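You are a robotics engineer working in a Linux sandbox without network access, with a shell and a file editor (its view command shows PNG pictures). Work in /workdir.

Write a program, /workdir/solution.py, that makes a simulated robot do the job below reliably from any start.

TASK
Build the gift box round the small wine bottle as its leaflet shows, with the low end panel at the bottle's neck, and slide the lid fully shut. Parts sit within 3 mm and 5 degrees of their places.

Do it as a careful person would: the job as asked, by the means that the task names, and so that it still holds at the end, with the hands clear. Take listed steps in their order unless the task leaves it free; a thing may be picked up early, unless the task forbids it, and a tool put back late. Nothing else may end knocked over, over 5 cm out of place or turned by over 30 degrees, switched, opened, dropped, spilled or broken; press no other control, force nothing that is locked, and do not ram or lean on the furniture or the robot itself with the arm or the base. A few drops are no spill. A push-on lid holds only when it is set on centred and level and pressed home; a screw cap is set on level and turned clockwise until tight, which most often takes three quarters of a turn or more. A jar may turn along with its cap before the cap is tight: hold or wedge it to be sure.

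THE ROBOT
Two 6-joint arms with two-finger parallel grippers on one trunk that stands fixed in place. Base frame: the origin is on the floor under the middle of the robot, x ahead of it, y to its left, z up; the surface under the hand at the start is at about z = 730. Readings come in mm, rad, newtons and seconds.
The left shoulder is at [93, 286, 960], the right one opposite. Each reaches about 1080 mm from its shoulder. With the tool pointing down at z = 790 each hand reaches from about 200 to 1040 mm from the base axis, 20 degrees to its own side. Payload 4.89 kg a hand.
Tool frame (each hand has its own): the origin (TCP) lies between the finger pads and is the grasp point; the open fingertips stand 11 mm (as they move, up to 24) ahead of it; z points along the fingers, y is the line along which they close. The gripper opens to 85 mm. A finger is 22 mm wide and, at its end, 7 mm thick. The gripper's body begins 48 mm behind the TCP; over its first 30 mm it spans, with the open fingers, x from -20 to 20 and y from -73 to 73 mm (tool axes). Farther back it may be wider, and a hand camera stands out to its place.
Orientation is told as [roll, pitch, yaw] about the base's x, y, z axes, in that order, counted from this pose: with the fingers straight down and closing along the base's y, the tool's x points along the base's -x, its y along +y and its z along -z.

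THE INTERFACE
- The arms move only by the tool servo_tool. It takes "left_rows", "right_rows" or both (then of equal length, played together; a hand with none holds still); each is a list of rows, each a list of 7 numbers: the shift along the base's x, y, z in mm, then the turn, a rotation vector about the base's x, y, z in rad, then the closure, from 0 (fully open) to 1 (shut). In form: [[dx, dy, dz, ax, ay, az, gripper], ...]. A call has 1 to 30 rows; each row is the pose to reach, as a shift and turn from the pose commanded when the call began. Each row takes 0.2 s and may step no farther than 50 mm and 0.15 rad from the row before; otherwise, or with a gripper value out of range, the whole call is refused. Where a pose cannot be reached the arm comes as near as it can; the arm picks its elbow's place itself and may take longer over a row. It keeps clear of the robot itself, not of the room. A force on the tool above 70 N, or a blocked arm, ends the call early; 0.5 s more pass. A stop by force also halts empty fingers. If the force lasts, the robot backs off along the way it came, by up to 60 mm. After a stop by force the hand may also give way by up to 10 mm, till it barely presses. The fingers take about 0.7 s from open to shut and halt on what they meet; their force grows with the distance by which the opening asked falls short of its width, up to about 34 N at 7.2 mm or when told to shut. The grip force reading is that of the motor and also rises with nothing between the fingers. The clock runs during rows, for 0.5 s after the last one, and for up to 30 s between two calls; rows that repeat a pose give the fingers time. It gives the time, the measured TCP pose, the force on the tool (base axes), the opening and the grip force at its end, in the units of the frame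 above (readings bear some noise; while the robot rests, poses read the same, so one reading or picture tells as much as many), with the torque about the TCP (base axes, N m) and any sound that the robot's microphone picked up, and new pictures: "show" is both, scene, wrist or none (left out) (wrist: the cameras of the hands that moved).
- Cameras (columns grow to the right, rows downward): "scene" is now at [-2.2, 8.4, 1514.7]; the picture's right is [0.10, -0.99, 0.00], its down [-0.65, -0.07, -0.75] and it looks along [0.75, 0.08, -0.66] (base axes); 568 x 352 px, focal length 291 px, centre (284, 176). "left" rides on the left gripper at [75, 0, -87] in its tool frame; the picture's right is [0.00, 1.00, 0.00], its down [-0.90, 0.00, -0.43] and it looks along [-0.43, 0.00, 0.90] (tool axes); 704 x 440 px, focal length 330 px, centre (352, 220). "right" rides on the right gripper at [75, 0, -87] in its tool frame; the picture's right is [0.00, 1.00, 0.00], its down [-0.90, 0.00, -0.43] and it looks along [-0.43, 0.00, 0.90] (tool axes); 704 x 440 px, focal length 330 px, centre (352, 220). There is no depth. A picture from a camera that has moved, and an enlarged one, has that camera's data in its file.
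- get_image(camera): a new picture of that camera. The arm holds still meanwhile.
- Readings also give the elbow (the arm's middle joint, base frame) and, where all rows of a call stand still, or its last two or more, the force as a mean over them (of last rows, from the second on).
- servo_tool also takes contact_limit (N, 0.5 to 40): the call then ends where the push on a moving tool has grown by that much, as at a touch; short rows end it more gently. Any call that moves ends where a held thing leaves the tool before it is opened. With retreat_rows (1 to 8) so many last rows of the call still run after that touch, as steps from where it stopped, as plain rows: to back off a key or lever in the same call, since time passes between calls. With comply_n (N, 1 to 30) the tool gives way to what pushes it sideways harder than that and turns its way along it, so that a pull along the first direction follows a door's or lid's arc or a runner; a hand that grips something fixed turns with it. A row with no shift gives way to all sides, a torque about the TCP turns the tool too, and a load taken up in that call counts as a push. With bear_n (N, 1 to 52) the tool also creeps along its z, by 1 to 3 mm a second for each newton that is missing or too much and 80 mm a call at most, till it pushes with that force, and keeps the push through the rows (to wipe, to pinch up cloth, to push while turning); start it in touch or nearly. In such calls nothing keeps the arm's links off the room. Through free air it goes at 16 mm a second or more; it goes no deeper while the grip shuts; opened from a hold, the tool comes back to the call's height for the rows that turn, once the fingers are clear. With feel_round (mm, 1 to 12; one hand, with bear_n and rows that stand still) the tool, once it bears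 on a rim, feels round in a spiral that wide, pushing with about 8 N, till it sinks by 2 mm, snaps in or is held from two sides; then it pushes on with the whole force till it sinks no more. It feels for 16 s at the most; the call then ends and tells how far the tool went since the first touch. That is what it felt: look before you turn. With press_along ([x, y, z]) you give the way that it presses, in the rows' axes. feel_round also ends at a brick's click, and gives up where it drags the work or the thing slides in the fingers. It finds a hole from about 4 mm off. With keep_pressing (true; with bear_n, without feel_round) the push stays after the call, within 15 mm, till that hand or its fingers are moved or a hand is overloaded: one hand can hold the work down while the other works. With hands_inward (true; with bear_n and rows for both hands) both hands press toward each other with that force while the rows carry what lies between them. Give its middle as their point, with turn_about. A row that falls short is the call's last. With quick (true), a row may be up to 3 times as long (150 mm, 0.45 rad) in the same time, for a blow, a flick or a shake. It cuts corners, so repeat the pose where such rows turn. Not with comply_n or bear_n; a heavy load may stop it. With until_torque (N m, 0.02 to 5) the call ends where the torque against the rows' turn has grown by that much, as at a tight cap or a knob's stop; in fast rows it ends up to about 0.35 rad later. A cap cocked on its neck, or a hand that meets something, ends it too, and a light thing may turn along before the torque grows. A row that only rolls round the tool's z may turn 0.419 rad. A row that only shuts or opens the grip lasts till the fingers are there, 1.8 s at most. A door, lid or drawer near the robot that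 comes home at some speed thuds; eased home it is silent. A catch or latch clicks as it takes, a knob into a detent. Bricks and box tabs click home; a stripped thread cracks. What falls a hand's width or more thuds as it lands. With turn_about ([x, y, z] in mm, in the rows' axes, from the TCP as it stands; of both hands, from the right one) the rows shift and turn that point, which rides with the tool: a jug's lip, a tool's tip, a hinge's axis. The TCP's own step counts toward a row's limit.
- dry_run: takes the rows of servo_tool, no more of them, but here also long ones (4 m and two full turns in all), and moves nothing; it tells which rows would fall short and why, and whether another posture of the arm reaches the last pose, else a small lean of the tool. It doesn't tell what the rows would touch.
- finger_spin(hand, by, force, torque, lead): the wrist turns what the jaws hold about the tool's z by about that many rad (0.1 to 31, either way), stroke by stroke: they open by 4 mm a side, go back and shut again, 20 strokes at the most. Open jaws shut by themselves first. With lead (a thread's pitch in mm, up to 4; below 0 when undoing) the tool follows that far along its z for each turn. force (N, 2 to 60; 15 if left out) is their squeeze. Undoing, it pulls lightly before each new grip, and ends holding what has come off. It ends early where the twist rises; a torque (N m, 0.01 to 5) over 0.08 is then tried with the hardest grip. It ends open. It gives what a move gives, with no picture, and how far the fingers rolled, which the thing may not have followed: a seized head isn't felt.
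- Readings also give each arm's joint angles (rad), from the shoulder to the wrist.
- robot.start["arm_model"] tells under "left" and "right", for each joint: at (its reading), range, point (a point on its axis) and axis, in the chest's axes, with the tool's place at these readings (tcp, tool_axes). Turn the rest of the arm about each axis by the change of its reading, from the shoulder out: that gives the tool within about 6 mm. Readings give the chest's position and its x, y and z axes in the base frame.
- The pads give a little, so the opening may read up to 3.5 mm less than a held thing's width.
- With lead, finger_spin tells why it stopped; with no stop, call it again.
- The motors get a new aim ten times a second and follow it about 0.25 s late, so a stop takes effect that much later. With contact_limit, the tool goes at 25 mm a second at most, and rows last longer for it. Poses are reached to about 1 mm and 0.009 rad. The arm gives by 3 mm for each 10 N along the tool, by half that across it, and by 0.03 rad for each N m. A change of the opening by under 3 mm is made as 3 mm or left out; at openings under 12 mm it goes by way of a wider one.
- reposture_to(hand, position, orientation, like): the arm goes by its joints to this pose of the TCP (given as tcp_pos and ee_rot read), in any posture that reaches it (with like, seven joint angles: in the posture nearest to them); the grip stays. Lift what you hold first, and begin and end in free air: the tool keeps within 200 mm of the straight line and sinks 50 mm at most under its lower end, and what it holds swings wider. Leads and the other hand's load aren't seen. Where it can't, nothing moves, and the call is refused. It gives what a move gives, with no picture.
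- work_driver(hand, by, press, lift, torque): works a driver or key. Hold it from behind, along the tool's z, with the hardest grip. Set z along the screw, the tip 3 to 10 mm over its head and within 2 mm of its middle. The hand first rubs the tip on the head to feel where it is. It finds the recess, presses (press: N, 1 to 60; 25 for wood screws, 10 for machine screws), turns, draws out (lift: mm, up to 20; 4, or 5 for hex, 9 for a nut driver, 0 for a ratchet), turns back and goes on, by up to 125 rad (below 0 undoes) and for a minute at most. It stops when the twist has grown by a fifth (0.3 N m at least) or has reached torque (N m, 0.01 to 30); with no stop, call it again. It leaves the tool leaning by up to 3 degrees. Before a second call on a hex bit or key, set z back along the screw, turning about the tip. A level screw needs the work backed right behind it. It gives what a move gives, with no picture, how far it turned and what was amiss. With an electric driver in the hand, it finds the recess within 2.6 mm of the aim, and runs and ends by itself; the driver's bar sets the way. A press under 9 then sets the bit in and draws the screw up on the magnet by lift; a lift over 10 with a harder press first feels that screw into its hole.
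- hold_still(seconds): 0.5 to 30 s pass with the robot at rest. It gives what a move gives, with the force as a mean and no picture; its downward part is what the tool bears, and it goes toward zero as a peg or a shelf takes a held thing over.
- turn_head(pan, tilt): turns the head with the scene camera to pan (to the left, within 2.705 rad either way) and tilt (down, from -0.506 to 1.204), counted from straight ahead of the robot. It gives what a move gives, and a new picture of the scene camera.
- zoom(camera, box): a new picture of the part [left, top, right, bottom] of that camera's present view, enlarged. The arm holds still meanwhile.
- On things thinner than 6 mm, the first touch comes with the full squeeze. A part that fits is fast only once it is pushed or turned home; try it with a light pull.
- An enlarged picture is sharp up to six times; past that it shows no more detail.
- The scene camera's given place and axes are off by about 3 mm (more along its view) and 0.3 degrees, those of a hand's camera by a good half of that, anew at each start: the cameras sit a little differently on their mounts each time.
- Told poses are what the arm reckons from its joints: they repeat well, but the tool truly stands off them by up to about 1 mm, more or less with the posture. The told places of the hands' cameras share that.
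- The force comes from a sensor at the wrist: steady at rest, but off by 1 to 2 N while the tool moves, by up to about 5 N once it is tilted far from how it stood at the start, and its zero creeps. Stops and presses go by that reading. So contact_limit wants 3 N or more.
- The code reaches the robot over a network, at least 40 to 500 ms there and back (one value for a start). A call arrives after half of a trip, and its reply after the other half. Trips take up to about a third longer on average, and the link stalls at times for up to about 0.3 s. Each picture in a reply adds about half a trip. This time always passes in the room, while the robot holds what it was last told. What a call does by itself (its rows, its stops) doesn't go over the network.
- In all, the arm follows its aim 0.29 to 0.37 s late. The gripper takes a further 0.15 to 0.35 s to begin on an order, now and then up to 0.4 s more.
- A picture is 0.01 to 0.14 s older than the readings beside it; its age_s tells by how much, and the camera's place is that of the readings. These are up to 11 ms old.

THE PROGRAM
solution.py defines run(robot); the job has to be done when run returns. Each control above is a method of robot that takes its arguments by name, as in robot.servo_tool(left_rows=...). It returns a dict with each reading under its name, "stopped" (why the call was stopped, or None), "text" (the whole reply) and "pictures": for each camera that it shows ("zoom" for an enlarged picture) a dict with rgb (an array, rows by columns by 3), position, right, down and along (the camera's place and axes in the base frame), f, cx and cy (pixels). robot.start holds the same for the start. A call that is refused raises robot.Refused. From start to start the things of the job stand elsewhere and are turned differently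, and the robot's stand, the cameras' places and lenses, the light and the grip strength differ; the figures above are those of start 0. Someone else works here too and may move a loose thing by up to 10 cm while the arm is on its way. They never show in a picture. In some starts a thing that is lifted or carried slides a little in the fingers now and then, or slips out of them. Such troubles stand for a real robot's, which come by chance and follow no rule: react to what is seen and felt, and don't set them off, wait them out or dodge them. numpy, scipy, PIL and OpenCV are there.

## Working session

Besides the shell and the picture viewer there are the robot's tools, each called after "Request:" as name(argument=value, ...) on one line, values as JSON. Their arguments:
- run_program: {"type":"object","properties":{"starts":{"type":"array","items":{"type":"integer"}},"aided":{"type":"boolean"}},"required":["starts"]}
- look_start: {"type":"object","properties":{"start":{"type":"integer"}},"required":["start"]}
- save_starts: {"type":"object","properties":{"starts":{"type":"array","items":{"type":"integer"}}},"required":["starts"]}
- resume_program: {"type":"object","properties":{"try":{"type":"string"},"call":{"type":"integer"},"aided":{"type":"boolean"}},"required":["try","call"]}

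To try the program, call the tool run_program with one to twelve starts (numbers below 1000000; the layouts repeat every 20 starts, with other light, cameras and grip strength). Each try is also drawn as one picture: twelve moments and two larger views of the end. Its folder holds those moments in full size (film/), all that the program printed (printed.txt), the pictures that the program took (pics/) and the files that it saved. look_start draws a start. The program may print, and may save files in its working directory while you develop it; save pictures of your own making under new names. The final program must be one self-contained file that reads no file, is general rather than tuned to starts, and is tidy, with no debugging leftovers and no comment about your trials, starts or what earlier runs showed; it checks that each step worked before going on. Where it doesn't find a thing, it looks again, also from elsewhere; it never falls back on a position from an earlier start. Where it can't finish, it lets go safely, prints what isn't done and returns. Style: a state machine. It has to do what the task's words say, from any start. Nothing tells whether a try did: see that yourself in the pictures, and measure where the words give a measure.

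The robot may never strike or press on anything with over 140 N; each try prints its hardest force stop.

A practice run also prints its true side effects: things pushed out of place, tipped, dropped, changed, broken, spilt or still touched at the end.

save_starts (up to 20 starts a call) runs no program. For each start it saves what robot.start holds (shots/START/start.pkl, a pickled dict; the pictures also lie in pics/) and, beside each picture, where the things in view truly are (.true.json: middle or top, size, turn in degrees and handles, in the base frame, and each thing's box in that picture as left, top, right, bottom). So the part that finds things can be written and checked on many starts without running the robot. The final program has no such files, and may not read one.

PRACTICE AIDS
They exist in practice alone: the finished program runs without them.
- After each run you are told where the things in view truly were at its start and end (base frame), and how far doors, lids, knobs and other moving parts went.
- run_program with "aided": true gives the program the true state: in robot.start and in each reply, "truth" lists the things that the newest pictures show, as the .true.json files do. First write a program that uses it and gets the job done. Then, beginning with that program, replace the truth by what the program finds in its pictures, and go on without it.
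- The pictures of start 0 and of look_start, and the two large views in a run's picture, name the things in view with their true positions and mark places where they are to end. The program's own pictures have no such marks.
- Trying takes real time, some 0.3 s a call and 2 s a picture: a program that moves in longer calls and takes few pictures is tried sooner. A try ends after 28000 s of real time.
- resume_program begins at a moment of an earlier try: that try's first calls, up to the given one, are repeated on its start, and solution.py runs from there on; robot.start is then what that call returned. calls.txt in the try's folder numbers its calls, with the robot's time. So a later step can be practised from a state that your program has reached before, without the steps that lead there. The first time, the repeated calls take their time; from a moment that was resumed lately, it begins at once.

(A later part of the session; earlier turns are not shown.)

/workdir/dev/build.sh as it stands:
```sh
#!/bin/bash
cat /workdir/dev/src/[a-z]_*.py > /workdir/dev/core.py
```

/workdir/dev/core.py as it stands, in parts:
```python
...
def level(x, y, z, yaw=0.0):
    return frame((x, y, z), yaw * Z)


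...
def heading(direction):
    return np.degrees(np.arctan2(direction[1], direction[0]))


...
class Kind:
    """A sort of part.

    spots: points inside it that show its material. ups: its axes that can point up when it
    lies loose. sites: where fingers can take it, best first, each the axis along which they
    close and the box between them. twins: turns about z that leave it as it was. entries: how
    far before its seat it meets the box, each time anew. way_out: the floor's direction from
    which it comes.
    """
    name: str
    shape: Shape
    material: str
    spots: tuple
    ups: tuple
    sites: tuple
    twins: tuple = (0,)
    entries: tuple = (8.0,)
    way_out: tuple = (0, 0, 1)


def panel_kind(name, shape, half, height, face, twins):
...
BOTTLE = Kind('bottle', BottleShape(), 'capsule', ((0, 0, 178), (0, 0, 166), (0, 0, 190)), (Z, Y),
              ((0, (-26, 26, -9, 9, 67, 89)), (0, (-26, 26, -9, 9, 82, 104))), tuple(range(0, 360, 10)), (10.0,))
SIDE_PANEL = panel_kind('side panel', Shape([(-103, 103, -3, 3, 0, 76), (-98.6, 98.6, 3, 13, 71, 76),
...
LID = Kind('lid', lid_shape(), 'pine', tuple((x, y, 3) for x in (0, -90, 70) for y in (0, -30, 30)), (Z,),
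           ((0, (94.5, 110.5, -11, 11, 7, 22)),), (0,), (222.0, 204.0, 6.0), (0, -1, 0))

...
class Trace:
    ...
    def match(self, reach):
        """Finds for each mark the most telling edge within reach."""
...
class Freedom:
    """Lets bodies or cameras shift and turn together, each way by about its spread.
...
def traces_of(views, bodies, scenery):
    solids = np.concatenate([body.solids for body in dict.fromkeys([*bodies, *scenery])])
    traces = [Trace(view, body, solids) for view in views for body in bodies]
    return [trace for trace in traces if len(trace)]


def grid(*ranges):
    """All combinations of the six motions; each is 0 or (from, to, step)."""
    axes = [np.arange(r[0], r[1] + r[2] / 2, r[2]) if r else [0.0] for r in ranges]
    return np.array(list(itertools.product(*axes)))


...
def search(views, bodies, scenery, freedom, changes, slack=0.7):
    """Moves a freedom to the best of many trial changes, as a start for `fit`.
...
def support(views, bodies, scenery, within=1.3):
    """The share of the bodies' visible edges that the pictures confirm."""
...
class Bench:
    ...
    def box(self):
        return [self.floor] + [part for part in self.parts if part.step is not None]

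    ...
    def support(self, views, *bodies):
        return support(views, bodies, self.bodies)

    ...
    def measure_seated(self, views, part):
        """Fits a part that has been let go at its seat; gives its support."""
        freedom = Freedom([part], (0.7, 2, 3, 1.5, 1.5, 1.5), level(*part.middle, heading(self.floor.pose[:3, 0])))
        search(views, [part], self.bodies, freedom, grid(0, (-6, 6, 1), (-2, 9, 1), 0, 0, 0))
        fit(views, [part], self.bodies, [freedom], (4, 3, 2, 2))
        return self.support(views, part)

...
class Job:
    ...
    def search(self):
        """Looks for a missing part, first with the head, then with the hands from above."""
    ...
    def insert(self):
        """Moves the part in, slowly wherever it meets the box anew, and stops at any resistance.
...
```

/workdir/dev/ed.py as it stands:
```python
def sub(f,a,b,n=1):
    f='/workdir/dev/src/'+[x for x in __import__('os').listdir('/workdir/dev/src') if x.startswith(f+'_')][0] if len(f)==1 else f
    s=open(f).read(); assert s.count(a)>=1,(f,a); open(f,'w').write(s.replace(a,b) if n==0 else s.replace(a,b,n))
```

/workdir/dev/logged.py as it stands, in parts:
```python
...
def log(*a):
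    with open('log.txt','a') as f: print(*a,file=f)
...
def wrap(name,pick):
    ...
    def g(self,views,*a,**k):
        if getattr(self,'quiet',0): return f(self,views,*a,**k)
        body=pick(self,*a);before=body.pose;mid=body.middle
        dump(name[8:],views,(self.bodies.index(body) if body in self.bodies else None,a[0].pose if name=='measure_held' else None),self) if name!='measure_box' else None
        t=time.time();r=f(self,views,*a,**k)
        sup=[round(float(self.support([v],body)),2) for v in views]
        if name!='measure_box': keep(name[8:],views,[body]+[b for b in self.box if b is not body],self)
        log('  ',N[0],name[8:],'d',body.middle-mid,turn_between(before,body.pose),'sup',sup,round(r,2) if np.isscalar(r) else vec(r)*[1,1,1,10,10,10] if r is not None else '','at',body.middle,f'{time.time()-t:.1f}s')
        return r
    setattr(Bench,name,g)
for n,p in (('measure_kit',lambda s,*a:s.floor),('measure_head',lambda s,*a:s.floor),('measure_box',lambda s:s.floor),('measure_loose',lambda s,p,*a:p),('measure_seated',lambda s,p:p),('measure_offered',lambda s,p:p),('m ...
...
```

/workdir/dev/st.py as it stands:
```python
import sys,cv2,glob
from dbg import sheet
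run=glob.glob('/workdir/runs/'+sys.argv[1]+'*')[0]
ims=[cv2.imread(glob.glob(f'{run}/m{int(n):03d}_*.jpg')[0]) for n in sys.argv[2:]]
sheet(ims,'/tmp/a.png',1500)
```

```bash
cd /workdir/dev; python - <<'E'
from ed import sub
sub('e','''        freedom = Freedom([part], (0.7, 2, 3, 1.5, 1.5, 1.5), level(*part.middle, heading(self.floor.pose[:3, 0])))
        search(views, [part], self.bodies, freedom, grid(0, (-6, 6, 1), (-2, 9, 1), 0, 0, 0))
''','''        along, up = part.kind.play
        pivot = level(*part.middle, heading(self.floor.pose[:3, 0]))
        freedom = Freedom([part], (0.4, along, up, up / 2, up / 2, 1), pivot)
        search(views, [part], self.bodies, freedom, grid(0, (-3 * along, 3 * along, 0.6), (-up, 3 * up, 0.6), 0, 0, 0))
''')
sub('b',"    way_out: tuple = (0, 0, 1)\n","    way_out: tuple = (0, 0, 1)\n    play: tuple = (0.4, 3.0)\n")
sub('b',"    which it comes.\n","    which it comes. play: how far it may lie off its seat, along the floor's y and z.\n")
sub('b',"tuple(range(0, 360, 10)), (10.0,))","tuple(range(0, 360, 10)), (10.0,),\n              play=(3.0, 3.0))")
sub('b',"6.0), (0, -1, 0))","6.0), (0, -1, 0), (3.0, 0.2))")
sub('/workdir/dev/logged.py',"        return r\n    setattr(Bench,name,g)","        if name=='measure_seated': log('   built',[(p.step,round(float(self.support(views,p)),1),sum(map(len,traces_of(views,[p],self.bodies)))) for p in self.box[1:]])\n        return r\n    setattr(Bench,name,g)")
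E
bash build.sh; cat > ../solution.py <<'E'
import sys; sys.path.insert(0,'/workdir/dev')
import logged
def run(robot):
    logged.run(robot,lambda job,n:sum(job.setbacks)>6)
E
cat > brief.py <<'E'
import sys,re,glob,numpy as np
for a in sys.argv[1:]:
  for d in sorted(glob.glob('/workdir/runs/'+a+'*')):
    print('==',d.split('/')[-1]);st=''
    for l in open(d+'/log.txt'):
        l=l.rstrip()
        if not l.startswith(' '): st=' '.join(l.split()[:5:2]);continue
        m=re.match(r'\s+(\d+) (\w+) d \[(.*?)\] \[(.*?)\] sup (\[.*?\]) (\S*)',l)
        if m:
            k=m.group(2);dd=np.array(m.group(3).split(),float);r=np.array(m.group(4).split(),float)
            if k in('kit','head'):
                if min(eval(m.group(5))[:1])<.85: print(' ',st,l[:120])
                continue
            if np.linalg.norm(dd)>(1.7 if k=='seated' else 2.5) or np.linalg.norm(r)>2 or float(m.group(6))<.7: print(' ',st,re.sub(r'\s+',' ',l)[:125])
        elif 'SETBACK' in l or l.startswith('   !'): print(' ',st,re.sub(r'\s+',' ',l)[:95])
        elif 'locate' in l:
            print(' ',st,re.sub(r'\s+',' ',l.replace('array','').replace('np.float64',''))[:120])
        elif 'plan' in l and (float(l.split('cost')[1].split()[0])>4 or 'False' in l): print(' ',st,re.sub(r'\s+',' ',l))
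    print('  end',st)
E
```

```text
(no output)
```

Request:
run_program(starts=[13,7,2,0])

```text
start 13: the program ran to its end; ended at 377 s after 194 calls; force stops 0; side effects: none; picture: runs/019_start13/film.png
truly, at the start (base frame, mm): grooved walnut corner post middle [555.0, -245.0, 790.0], turned 0.0 degrees; grooved walnut corner post middle [555.0, -295.0, 790.0], turned -90.0 degrees; grooved walnut corner post middle [555.0, -345.0, 790.0], turned -90.0 degrees; grooved walnut corner post middle [555.0, -395.0, 790.0], turned -180.0 degrees; railed side panel middle [686.0, 270.0, 785.0], turned -90.0 degrees; railed side panel middle [741.0, 270.0, 785.0], turned -90.0 degrees; tall end panel middle [625.0, 206.0, 785.0], turned -90.0 degrees; low end panel middle [625.0, 334.0, 779.0], turned -90.0 degrees; bottle neck cradle middle [570.0, 206.0, 766.0], turned -90.0 degrees; bottle foot cradle middle [532.0, 102.0, 756.0], turned 36.0 degrees; small wine bottle middle [776.0, -595.0, 756.0], turned 179.0 degrees; small sliding lid middle [665.0, -316.0, 769.0], turned -90.0 degrees; teal kit board middle [670.0, -30.0, 748.0], turned -90.0 degrees; ice pail leaflet middle [939.0, -255.0, 863.0], turned -90.0 degrees; mortised gift box floor middle [685.0, -30.0, 749.0], turned -90.0 degrees; gift box leaflet middle [939.0, 195.0, 863.0], turned -90.0 degrees
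truly, at the end (base frame, mm): grooved walnut corner post middle [737.0, 117.0, 771.0], turned 180.0 degrees; grooved walnut corner post middle [633.0, 78.0, 790.0], turned -90.0 degrees; grooved walnut corner post middle [632.0, -138.0, 790.0], turned -90.0 degrees; grooved walnut corner post middle [736.0, -139.0, 790.0], turned 90.0 degrees; railed side panel middle [686.0, 270.0, 785.0], turned -90.0 degrees; railed side panel middle [718.0, -27.0, 791.0], turned 89.0 degrees; tall end panel middle [625.0, 206.0, 785.0], turned -90.0 degrees; low end panel middle [625.0, 334.0, 779.0], turned -90.0 degrees; bottle neck cradle middle [685.0, -102.0, 767.0], turned 180.0 degrees; bottle foot cradle middle [686.0, 29.0, 762.0], turned 0.0 degrees; small wine bottle middle [685.0, -30.0, 788.0], turned 180.0 degrees; small sliding lid middle [665.0, -316.0, 769.0], turned -90.0 degrees; ice pail leaflet middle [939.0, -255.0, 863.0], turned -90.0 degrees; mortised gift box floor middle [685.0, -31.0, 749.0], turned -90.0 degrees; teal kit board middle [670.0, -30.0, 748.0], turned -90.0 degrees; gift box leaflet middle [939.0, 195.0, 863.0], turned -90.0 degrees
Setback: the corner post has slipped out of the fingers
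Setback: the foot cradle sticks 7 mm before its seat
Setback: the side panel sticks 34 mm before its seat
Setback: the side panel does not sit right
Setback: the side panel is not where it was
Setback: no grasp suits the side panel
Setback: no grasp suits the side panel
setbacks [0, 0, 0, 1, 1, 0, 0, 5, 0, 0, 0, 0, 0] real 322

start 7: the program ran to its end; ended at 549 s after 249 calls; force stops 0; side effects: none; picture: runs/019_start7/film.png
truly, at the start (base frame, mm): grooved walnut corner post middle [755.0, -145.0, 790.0], turned 0.0 degrees; grooved walnut corner post middle [755.0, -195.0, 790.0], turned -90.0 degrees; grooved walnut corner post middle [755.0, -245.0, 790.0], turned -90.0 degrees; grooved walnut corner post middle [755.0, -295.0, 790.0], turned -180.0 degrees; railed side panel middle [886.0, 370.0, 785.0], turned -90.0 degrees; railed side panel middle [941.0, 370.0, 785.0], turned -90.0 degrees; tall end panel middle [825.0, 306.0, 785.0], turned -90.0 degrees; low end panel middle [825.0, 434.0, 779.0], turned -90.0 degrees; bottle neck cradle middle [770.0, 306.0, 766.0], turned -90.0 degrees; bottle foot cradle middle [996.0, 333.0, 756.0], turned -104.0 degrees; small wine bottle middle [993.0, -322.0, 840.0], turned -164.0 degrees; small sliding lid middle [865.0, -216.0, 769.0], turned -90.0 degrees; teal kit board middle [870.0, 70.0, 748.0], turned -90.0 degrees
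truly, at the end (base frame, mm): grooved walnut corner post middle [833.0, 179.0, 790.0], turned -90.0 degrees; grooved walnut corner post middle [937.0, 179.0, 790.0], turned 180.0 degrees; grooved walnut corner post middle [832.0, -38.0, 790.0], turned -1.0 degrees; grooved walnut corner post middle [936.0, -38.0, 790.0], turned 90.0 degrees; railed side panel middle [932.0, 71.0, 794.0], turned 90.0 degrees; railed side panel middle [838.0, 71.0, 794.0], turned -90.0 degrees; tall end panel middle [884.0, 179.0, 794.0], turned 0.0 degrees; low end panel middle [884.0, -37.0, 788.0], turned -180.0 degrees; small wine bottle middle [884.0, 72.0, 788.0], turned 0.0 degrees; small sliding lid middle [885.0, 66.0, 831.0], turned -90.0 degrees
Setback: the low end panel sticks 67 mm before its seat
The gift box is built and its lid is shut.
setbacks [0, 0, 0, 0, 0, 0, 0, 0, 0, 0, 1, 0, 0] real 434

start 2: the program ran to its end; ended at 567 s after 260 calls; force stops 0; side effects: none; picture: runs/019_start2/film.png
truly, at the start (base frame, mm): grooved walnut corner post middle [555.0, -145.0, 790.0], turned 0.0 degrees; grooved walnut corner post middle [555.0, -195.0, 790.0], turned -90.0 degrees; grooved walnut corner post middle [555.0, -245.0, 790.0], turned -90.0 degrees; grooved walnut corner post middle [555.0, -295.0, 790.0], turned -180.0 degrees; railed side panel middle [686.0, 370.0, 785.0], turned -90.0 degrees; railed side panel middle [741.0, 370.0, 785.0], turned -90.0 degrees; tall end panel middle [625.0, 306.0, 785.0], turned -90.0 degrees; low end panel middle [625.0, 434.0, 779.0], turned -90.0 degrees; bottle neck cradle middle [570.0, 306.0, 766.0], turned -90.0 degrees; bottle foot cradle middle [538.0, 462.0, 756.0], turned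 -80.0 degrees; small wine bottle middle [711.0, -505.0, 756.0], turned -177.0 degrees; small sliding lid middle [665.0, -216.0, 769.0], turned -90.0 degrees; mortised gift box floor middle [685.0, 70.0, 749.0], turned -90.0 degrees; teal kit board middle [670.0, 70.0, 748.0], turned -90.0 degrees; gift box leaflet middle [939.0, 295.0, 863.0], turned -90.0 degrees; ice pail leaflet middle [939.0, -155.0, 863.0], turned -90.0 degrees
truly, at the end (base frame, mm): grooved walnut corner post middle [737.0, 179.0, 790.0], turned 180.0 degrees; grooved walnut corner post middle [634.0, 179.0, 790.0], turned -90.0 degrees; grooved walnut corner post middle [633.0, -37.0, 790.0], turned 0.0 degrees; grooved walnut corner post middle [737.0, -38.0, 790.0], turned 90.0 degrees; railed side panel middle [638.0, 71.0, 794.0], turned -90.0 degrees; railed side panel middle [732.0, 71.0, 794.0], turned 90.0 degrees; tall end panel middle [685.0, 179.0, 794.0], turned 0.0 degrees; low end panel middle [685.0, -38.0, 788.0], turned 180.0 degrees; bottle neck cradle middle [685.0, -1.0, 767.0], turned 180.0 degrees; bottle foot cradle middle [686.0, 130.0, 762.0], turned 0.0 degrees; small wine bottle middle [685.0, 71.0, 788.0], turned 179.0 degrees; small sliding lid middle [685.0, 66.0, 831.0], turned -90.0 degrees
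Setback: the corner post sticks 6 mm before its seat
Setback: the foot cradle sticks 8 mm before its seat
Setback: the foot cradle sticks 7 mm before its seat
Setback: the foot cradle sticks 8 mm before its seat
The gift box is built and its lid is shut.
setbacks [0, 0, 0, 1, 3, 0, 0, 0, 0, 0, 0, 0, 0] real 454

start 0: the program ran to its end; ended at 193 s after 94 calls; force stops 0; side effects: none; picture: runs/019_start0/film.png
truly, at the start (base frame, mm): grooved walnut corner post middle [705.0, -95.0, 790.0], turned 0.0 degrees; grooved walnut corner post middle [705.0, -145.0, 790.0], turned -90.0 degrees; grooved walnut corner post middle [705.0, -195.0, 790.0], turned -90.0 degrees; grooved walnut corner post middle [705.0, -245.0, 790.0], turned -180.0 degrees; railed side panel middle [836.0, 420.0, 785.0], turned -90.0 degrees; railed side panel middle [891.0, 420.0, 785.0], turned -90.0 degrees; tall end panel middle [775.0, 356.0, 785.0], turned -90.0 degrees; low end panel middle [775.0, 484.0, 779.0], turned -90.0 degrees; bottle neck cradle middle [720.0, 356.0, 766.0], turned -90.0 degrees; bottle foot cradle middle [952.0, 361.0, 756.0], turned 122.0 degrees; small wine bottle middle [927.0, -319.0, 840.0], turned -20.0 degrees; small sliding lid middle [815.0, -166.0, 769.0], turned -90.0 degrees; teal kit board middle [820.0, 120.0, 748.0], turned -90.0 degrees; mortised gift box floor middle [835.0, 120.0, 749.0], turned -90.0 degrees
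truly, at the end (base frame, mm): grooved walnut corner post middle [887.0, 228.0, 790.0], turned 180.0 degrees; grooved walnut corner post middle [783.0, 228.0, 790.0], turned -90.0 degrees; grooved walnut corner post middle [783.0, 12.0, 790.0], turned 0.0 degrees; grooved walnut corner post middle [887.0, 12.0, 790.0], turned 90.0 degrees; railed side panel middle [836.0, 420.0, 785.0], turned -90.0 degrees; railed side panel middle [891.0, 420.0, 785.0], turned -90.0 degrees; tall end panel middle [775.0, 356.0, 785.0], turned -90.0 degrees; low end panel middle [775.0, 484.0, 779.0], turned -90.0 degrees; bottle neck cradle middle [720.0, 356.0, 766.0], turned -90.0 degrees; bottle foot cradle middle [952.0, 361.0, 756.0], turned 122.0 degrees; small wine bottle middle [927.0, -319.0, 840.0], turned -20.0 degrees; small sliding lid middle [815.0, -166.0, 769.0], turned -90.0 degrees; mortised gift box floor middle [835.0, 120.0, 749.0], turned -90.0 degrees; teal kit board middle [820.0, 120.0, 748.0], turned -90.0 degrees; ice pail leaflet middle [1089.0, -105.0, 863.0], turned -90.0 degrees
Setback: no grasp suits the foot cradle
Setback: no grasp suits the foot cradle
Setback: no grasp suits the foot cradle
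Setback: no grasp suits the foot cradle
Setback: no grasp suits the foot cradle
Setback: no grasp suits the foot cradle
Setback: no grasp suits the foot cradle
setbacks [0, 0, 0, 0, 7, 0, 0, 0, 0, 0, 0, 0, 0] real 153
```

```bash
cd /workdir/dev; python brief.py 019
```

```text
== 019_start0
  calibrate 0 3  5 locate bottle (([ 944.5, -324. , 826.5]), ([-0., -0., 1.]), (172.0)) 0.88 0.4s
  calibrate 0 3  6 locate foot cradle (([705.9, 349.4, 767. ]), ([-0., -0., -1.]), (60.0)) 0.48 0.9s
  search 0 24  7 locate foot cradle (([703.8, 365.3, 767. ]), ([-0., -0., -1.]), (116.0)) 0.39 0.5s
  search 0 24  8 locate foot cradle (([951.4, 361.6, 754. ]), ([-0., -0., 1.]), (122.0)) 0.91 0.3s
  insert 0 37  ! 38 stopped in row 11 (left hand): the force on the tool changed by as much as was asked; the
  insert 2 71  ! 72 stopped in row 11 (left hand): the force on the tool changed by as much as was asked; the
  choose 3 94  SETBACK no grasp suits the foot cradle
  choose 4 94  SETBACK no grasp suits the foot cradle
  choose 4 94  SETBACK no grasp suits the foot cradle
  choose 4 94  SETBACK no grasp suits the foot cradle
  choose 4 94  SETBACK no grasp suits the foot cradle
  choose 4 94  SETBACK no grasp suits the foot cradle
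  choose 4 94  SETBACK no grasp suits the foot cradle
  end choose 4 94
== 019_start13
  calibrate 0 3  5 locate bottle (([ 774.3, -596.5, 755.6]), ([-0., -1., -0.]), (-1.0)) 0.76 0.5s
  calibrate 0 3  6 locate foot cradle (([531.4, 101.7, 755.1]), ([ 0., -0., 1.]), (-144.0)) 0.95 1.0s
  carry 3 75  ! 76 stopped in row 6 (right hand): the held thing left the tool; the commanded pose is now th
  carry 3 75  SETBACK the corner post has slipped out of the fingers
  search 3 77  17 locate corner post (([ 564.6, -277.7, 764.6]), ([ 0.1, 1. , -0. ]), (-6.0)) 0.92 4.0s
  choose 3 79  plan corner post right cost 12.0 [ 0. -20.3 69.4] [ 0. 0.9 -0.4] w 18.0 38.0 True
  insert 3 89  ! 90 stopped in row 11 (right hand): the force on the tool changed by as much as was asked; th
  align 4 104  22 held d [-0.3 -0.2 -3.2] [-0.5 -0. 0.1] sup [0.97, 0.25] 0.97 at [683.6 28.7 788. ] 0.1s
  insert 4 107  ! 108 stopped in row 10 (left hand): the force on the tool changed by as much as was asked; th
  insert 4 107  ! 110 stopped in row 3 (left hand): the force on the tool changed by as much as was asked; the
  insert 4 107  SETBACK the foot cradle sticks 7 mm before its seat
  insert 4 115  ! 116 stopped in row 10 (left hand): the force on the tool changed by as much as was asked; th
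  approach 6 138  28 loose d [ 0.2 -0. -0.2] [-1.2 0. 0.8] sup [0.66, 0.59] 0.62 at [ 774.5 -596.5 755.4] 0.1s
  insert 7 165  ! 166 stopped in row 19 (left hand): the force on the tool changed by as much as was asked; th
  insert 7 165  ! 168 stopped in row 3 (left hand): the force on the tool changed by as much as was asked; the
  insert 7 165  SETBACK the side panel sticks 34 mm before its seat
  align 7 170  33 held d [ 0.4 12.8 7.4] [20.9 -0.3 -0.3] sup [0.92, 0.49] 0.61 at [732.5 -17.7 856.5] 0.2s
  align 7 170  34 held d [-0. -5.4 -2.9] [2.1 0. 0. ] sup [0.99, 0.92] 0.95 at [731.3 -35. 847.2] 0.2s
  insert 7 179  ! 180 stopped in row 12 (left hand): the force on the tool changed by as much as was asked; th
  inspect 7 184  36 seated d [ 0.1 -0.1 -4.2] [ 0.2 0.2 -0.4] sup [0.47, 0.46] 0.47 at [731.4 -31.2 790.1] 0.1s
  inspect 7 184  SETBACK the side panel does not sit right
  approach 7 187  37 loose d [-13.9 -10.1 -0.1] [-0.1 0. -9.4] sup [0.32, 0.35] 0.34 at [717.4 -41.3 790. ] 0.1s
  approach 7 187  SETBACK the side panel is not where it was
  search 7 190  38 locate side panel (([642.9, -36.5, 763.6]), ([ 1., -0., -0.]), (88.0)) 0.56 3.1s
  search 7 190  39 locate side panel (([704.9, -19.6, 793.6]), ([ 0., -0., -1.]), (-91.0)) 0.75 3.5s
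  choose 7 194  SETBACK no grasp suits the side panel
  choose 7 194  SETBACK no grasp suits the side panel
  end choose 7 194
== 019_start2
  calibrate 0 3  5 locate bottle (([ 708.6, -506.9, 757.3]), ([ 0., -1., -0.]), (2.0)) 0.75 0.4s
  calibrate 0 3  6 locate foot cradle (([538. , 461.1, 756.9]), ([-0., -0., 1.]), (100.0)) 0.96 1.3s
  insert 0 34  ! 35 stopped in row 12 (left hand): the force on the tool changed by as much as was asked; the
  insert 3 82  ! 83 stopped in row 11 (right hand): the force on the tool changed by as much as was asked; th
  insert 3 82  ! 85 stopped in row 4 (right hand): the force on the tool changed by as much as was asked; the
  insert 3 82  SETBACK the corner post sticks 6 mm before its seat
  choose 3 95  plan foot cradle left cost 5.5 [ 0. -5.1 31.2] [ 0. 0.4 -0.9] w 70.0 85.0 True
  insert 4 106  ! 107 stopped in row 11 (left hand): the force on the tool changed by as much as was asked; th
  insert 4 106  ! 109 stopped in row 4 (left hand): the force on the tool changed by as much as was asked; the
  insert 4 106  SETBACK the foot cradle sticks 8 mm before its seat
  insert 4 114  ! 115 stopped in row 11 (left hand): the force on the tool changed by as much as was asked; th
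  insert 4 114  ! 117 stopped in row 4 (left hand): the force on the tool changed by as much as was asked; the
  insert 4 114  SETBACK the foot cradle sticks 7 mm before its seat
  insert 4 122  ! 123 stopped in row 10 (left hand): the force on the tool changed by as much as was asked; th
  insert 4 122  ! 125 stopped in row 4 (left hand): the force on the tool changed by as much as was asked; the
  insert 4 122  SETBACK the foot cradle sticks 8 mm before its seat
  approach 6 151  29 loose d [ 0.9 -0.7 -0.5] [-0.4 -0. 1.3] sup [0.53, 0.69] 0.63 at [ 709.5 -507.5 756.8] 0.1s
  end finish 12 259
== 019_start7
  calibrate 0 3  5 locate bottle (([ 992.3, -322.3, 842.1]), ([-0., 0., 1.]), (136.0)) 0.92 0.5s
  calibrate 0 3  6 locate foot cradle (([ 743.3, -138.9, 771.6]), ([-0., 0., -1.]), (-7.0)) 0.55 3.0s
  search 0 24  7 locate foot cradle (([769.6, 317.3, 770.6]), ([-0., -0., -1.]), (83.0)) 0.33 0.3s
  search 0 24  8 locate foot cradle (([995. , 332.6, 757.6]), ([-0., -0., 1.]), (-104.0)) 0.94 0.3s
  choose 0 27  plan corner post left cost 6.4 [ 0. -5.7 74.8] [ 0. 0.4 -0.9] w 18.0 38.0 True
  choose 3 90  plan foot cradle left cost 5.7 [ 0. 1.3 29.1] [ 0. -0.1 -1. ] w 70.0 85.0 True
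  choose 4 107  plan neck cradle left cost 4.4 [ 0. 4.9 37.8] [ 0. -0.4 -0.9] w 44.0 64.0 True
  choose 5 122  plan bottle right cost 8.7 [ 0. 6. 84.] [ 0. -0.7 -0.7] w 52.0 72.0 True
  approach 6 123  27 loose d [0. 0.2 0.3] [ 0.3 -0.1 -5.6] sup [0.7, 0.84] 0.8 at [ 992.3 -322.1 842.4] 0.1s
  choose 6 139  plan side panel left cost 7.5 [ 6. 5. 77.4] [-0.5 0. -0.9] w 16.0 36.0 True
  align 7 149  30 box d [0.8 2.9 0.5] [0. 0. 0.1] sup [0.81, 0.92] 0.89 at [884. 71.5 751.1] 0.3s
  choose 9 188  plan low end panel left cost 6.1 [-8. 0. 74.3] [ 0.4 0. -0.9] w 6.0 26.0 True
  insert 10 198  ! 199 stopped in row 11 (left hand): the force on the tool changed by as much as was asked; th
  insert 10 198  ! 201 stopped in row 4 (left hand): the force on the tool changed by as much as was asked; the
  insert 10 198  ! 203 stopped in row 3 (left hand): the force on the tool changed by as much as was asked; the
  insert 10 198  ! 205 stopped in row 3 (left hand): the force on the tool changed by as much as was asked; the
  insert 10 198  SETBACK the low end panel sticks 67 mm before its seat
  align 10 207  41 held d [-7. 0.1 3.6] [ 0.3 11.4 0. ] sup [0.94, 1.0] 0.96 at [876.4 -39. 882.3] 0.1s
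  align 10 207  42 held d [ 2.6 -0.1 -1. ] [-0. -0.3 -0. ] sup [0.94, 0.0] 0.94 at [886. -38. 878.6] 0.1s
  end finish 12 248
```

```bash
cd /workdir/runs/019_start2; head -6 log.txt | tail -4 | cut -c1-150; sed -n '/^choose step 2/,/^choose step 4/p' log.txt | grep -v -E '^(lift|carry|release|grip|approach|align|inspect|recover|insert) |built|stopped' | cut -c1-130; cd ../../dev; python st.py 019_start2 17 21 22
```

```text
   1 kit d [-2.9  2.7  0.9] [ 0.  -0.  -0.1] sup [0.98, 0.0, 1.0]  at [687.1  67.7 749.9] 0.1s
   2 kit d [-1.1  1.2  0.7] [-0. -0.  0.] sup [1.0, 1.0, 0.99, 1.0] [-1.6  2.9 -3.6  0.4  0.1  3.1] at [685.9  68.9 750.6] 0.3s
   3 kit d [-1.6 -0.2 -0.2] [-0.  -0.  -0.1] sup [1.0, 1.0, 1.0, 0.99] [-1.5 -0.5 -3.3 -0.3 -0.1  2.6] at [684.3  68.7 750.4] 0.6s
   4 head d [0. 0. 0.] [0. 0. 0.] sup [0.98, 0.0, 1.0] [-1.   0.8  1.2 -0.8  0.1 -0.5] at [684.3  68.7 750.4] 0.4s
choose step 2 call 72 t 163 real 109
   plan corner post right cost 0.3 [ 0.   0.  72.9] [ 0. -0. -1.] w 18.0 38.0 True
   16 loose d [ 0.9 -0.4 -0.3] [ 0.   0.1 -0.3] sup [0.93, 0.83] 0.88 at [ 554.6 -246.4  791.4] 0.1s
     f [ 555.3 -245.   830.2] [-0.6  0.5 -0.4] [ -6. -10.   3.]
   opening 18.1
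     f [ 555.1 -245.   859.6] [ 0.   0.2 -1.3] [-1. -2.  0.]
   16 box d [ 0.8  0.2 -0.1] [-0.   0.  -0.1] sup [0.99, 0.98] 0.92 at [685.1  68.4 750.5] 0.2s
   17 held d [ 0.6 -0.4 -0.1] [-0.  -0.2 -0.1] sup [0.97, 0.88] 0.93 at [631.8 -40.3 822.2] 0.1s
     f [632.7 -38.1 860. ] [ 0.4 -0.2 -0.2] [3. 3. 1.]
     f [633.2 -38.  836.1] [-1.1  0.2  1. ] [-12.  -4.   4.]
     f [633.1 -38.  836.1] [-1.   0.3  0.9] [-13.  -5.   3.]
  SETBACK the corner post sticks 6 mm before its seat
     f [632.9 -38.  857.4] [-0.4  0.2 -0.9] [-3. -8.  1.]
   17 box d [-0.2 -0.1  0.1] [0. 0. 0.] sup [0.98, 0.98] 0.91 at [684.9  68.3 750.6] 0.2s
   18 held d [-0.  -0.1  0.1] [ 0.   0.1 -0.1] sup [1.0, 0.91] 0.96 at [632.6 -39.2 819.1] 0.1s
     f [633.  -37.8 858.4] [-0.4  0.4 -0.9] [-7. -7.  0.]
     f [633.1 -37.7 830.2] [-0.6  0.2 -0.1] [ -1. -11.   4.]
   short -0.4
   18 box d [0.2 0.1 0. ] [ 0.  -0.   0.1] sup [0.97, 0.99] 0.91 at [685.2  68.3 750.6] 0.2s
   19 seated d [ 0.4  0.1 -0.3] [-0.1  0.1 -0.3] sup [0.94, 1.0] 0.97 at [633.1 -39.4 791.5] 0.1s
choose step 3 call 95 t 204 real 146
   plan foot cradle left cost 5.5 [ 0.  -5.1 31.2] [ 0.   0.4 -0.9] w 70.0 85.0 True
   20 loose d [-0.  -0.  -0.2] [-0.1  0.  -0.2] sup [0.95, 0.95] 0.95 at [538.  461.1 756.7] 0.1s
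     f [534.2 460.8 774.7] [0.1 0.  0.1] [-1.  3.  2.]
   opening 69.9
     f [534.6 460.7 804.5] [ 0.   0.  -0.4] [ 0. -1.  0.]
   20 box d [-0.7 -0.7 -0. ] [-0.1 -0.  -0. ] sup [0.87, 0.97] 0.89 at [684.5  67.6 750.6] 0.2s
   21 held d [ 0.5 -0.3 -0.1] [-0.1  0.1 -0. ] sup [0.78, 0.1] 0.75 at [686.8 128.1 792.7] 0.1s
     f [685.3 123.1 811.7] [0.1 0.6 0. ] [-9.  6.  3.]
     f [685.8 123.1 788.9] [-0.3  0.1  0.8] [-4. -2.  2.]
     f [685.9 123.  788.9] [0.  0.5 0.6] [-5.  2.  4.]
  SETBACK the foot cradle sticks 8 mm before its seat
     f [685.2 123.2 810.7] [-0.5  0.5 -0.3] [-6. -2. -1.]
   21 box d [ 0.   0.  -0.1] [-0.  0. -0.] sup [0.86, 0.97] 0.89 at [684.5  67.6 750.5] 0.2s
   22 held d [ 0.  -0.1  0.1] [-0.1  0.   0. ] sup [0.73, 0.2] 0.73 at [684.7 126.9 792.6] 0.1s
     f [685.1 124.3 810.6] [-0.6  0.6 -0.2] [-5. -4. -2.]
     f [686.  125.1 787.8] [-0.2  1.7  0.9] [-4.  0.  0.]
     f [685.9 124.9 787.9] [-0.5  1.5  0.8] [-5. -3. -1.]
  SETBACK the foot cradle sticks 7 mm before its seat
     f [685.5 124.3 810. ] [-0.2  0.1 -0.2] [0. 3. 1.]
   22 box d [-0.1 -0.2  0.1] [0. 0. 0.] sup [0.86, 0.96] 0.9 at [684.4  67.4 750.6] 0.3s
   23 held d [ 0.  -0.2  0.1] [-0.1  0.   0. ] sup [0.8, 0.25] 0.8 at [684.7 127.8 792.1] 0.1s
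     f [685.4 122.4 809.5] [-0.4  0.9 -0.4] [-10.   1.   0.]
     f [685.3 122.2 788.8] [-0.2  0.3  1. ] [-6. -1.  2.]
     f [685.3 122.2 788.8] [0.1 0.4 0.8] [-6.  3.  4.]
  SETBACK the foot cradle sticks 8 mm before its seat
     f [685.4 122.4 810.5] [-0.7  0.7 -0.2] [-7. -4. -3.]
   23 box d [-0.1 -0.1 -0.1] [-0.  0.  0.] sup [0.88, 0.96] 0.9 at [684.4  67.4 750.5] 0.2s
   24 held d [ 0.  -0.1  0.1] [-0.1  0.   0. ] sup [0.8, 0.25] 0.8 at [684.5 125.6 792.9] 0.1s
     f [685.3 125.6 810.5] [-0.2  0.2 -0.3] [-1.  3.  2.]
     f [685.5 125.5 781. ] [-0.3  0.6  1.8] [-6.  5.  0.]
   short -0.4
   24 box d [0.  0.6 0.2] [0. 0. 0.] sup [0.95, 0.97] 0.86 at [684.4  68.  750.7] 0.3s
   25 seated d [-0.1  0.3  0.2] [ 0.3 -0.1 -0.1] sup [0.83, 0.86] 0.84 at [684.6 128.4 763.6] 0.1s
choose step 4 call 135 t 278 real 207
```

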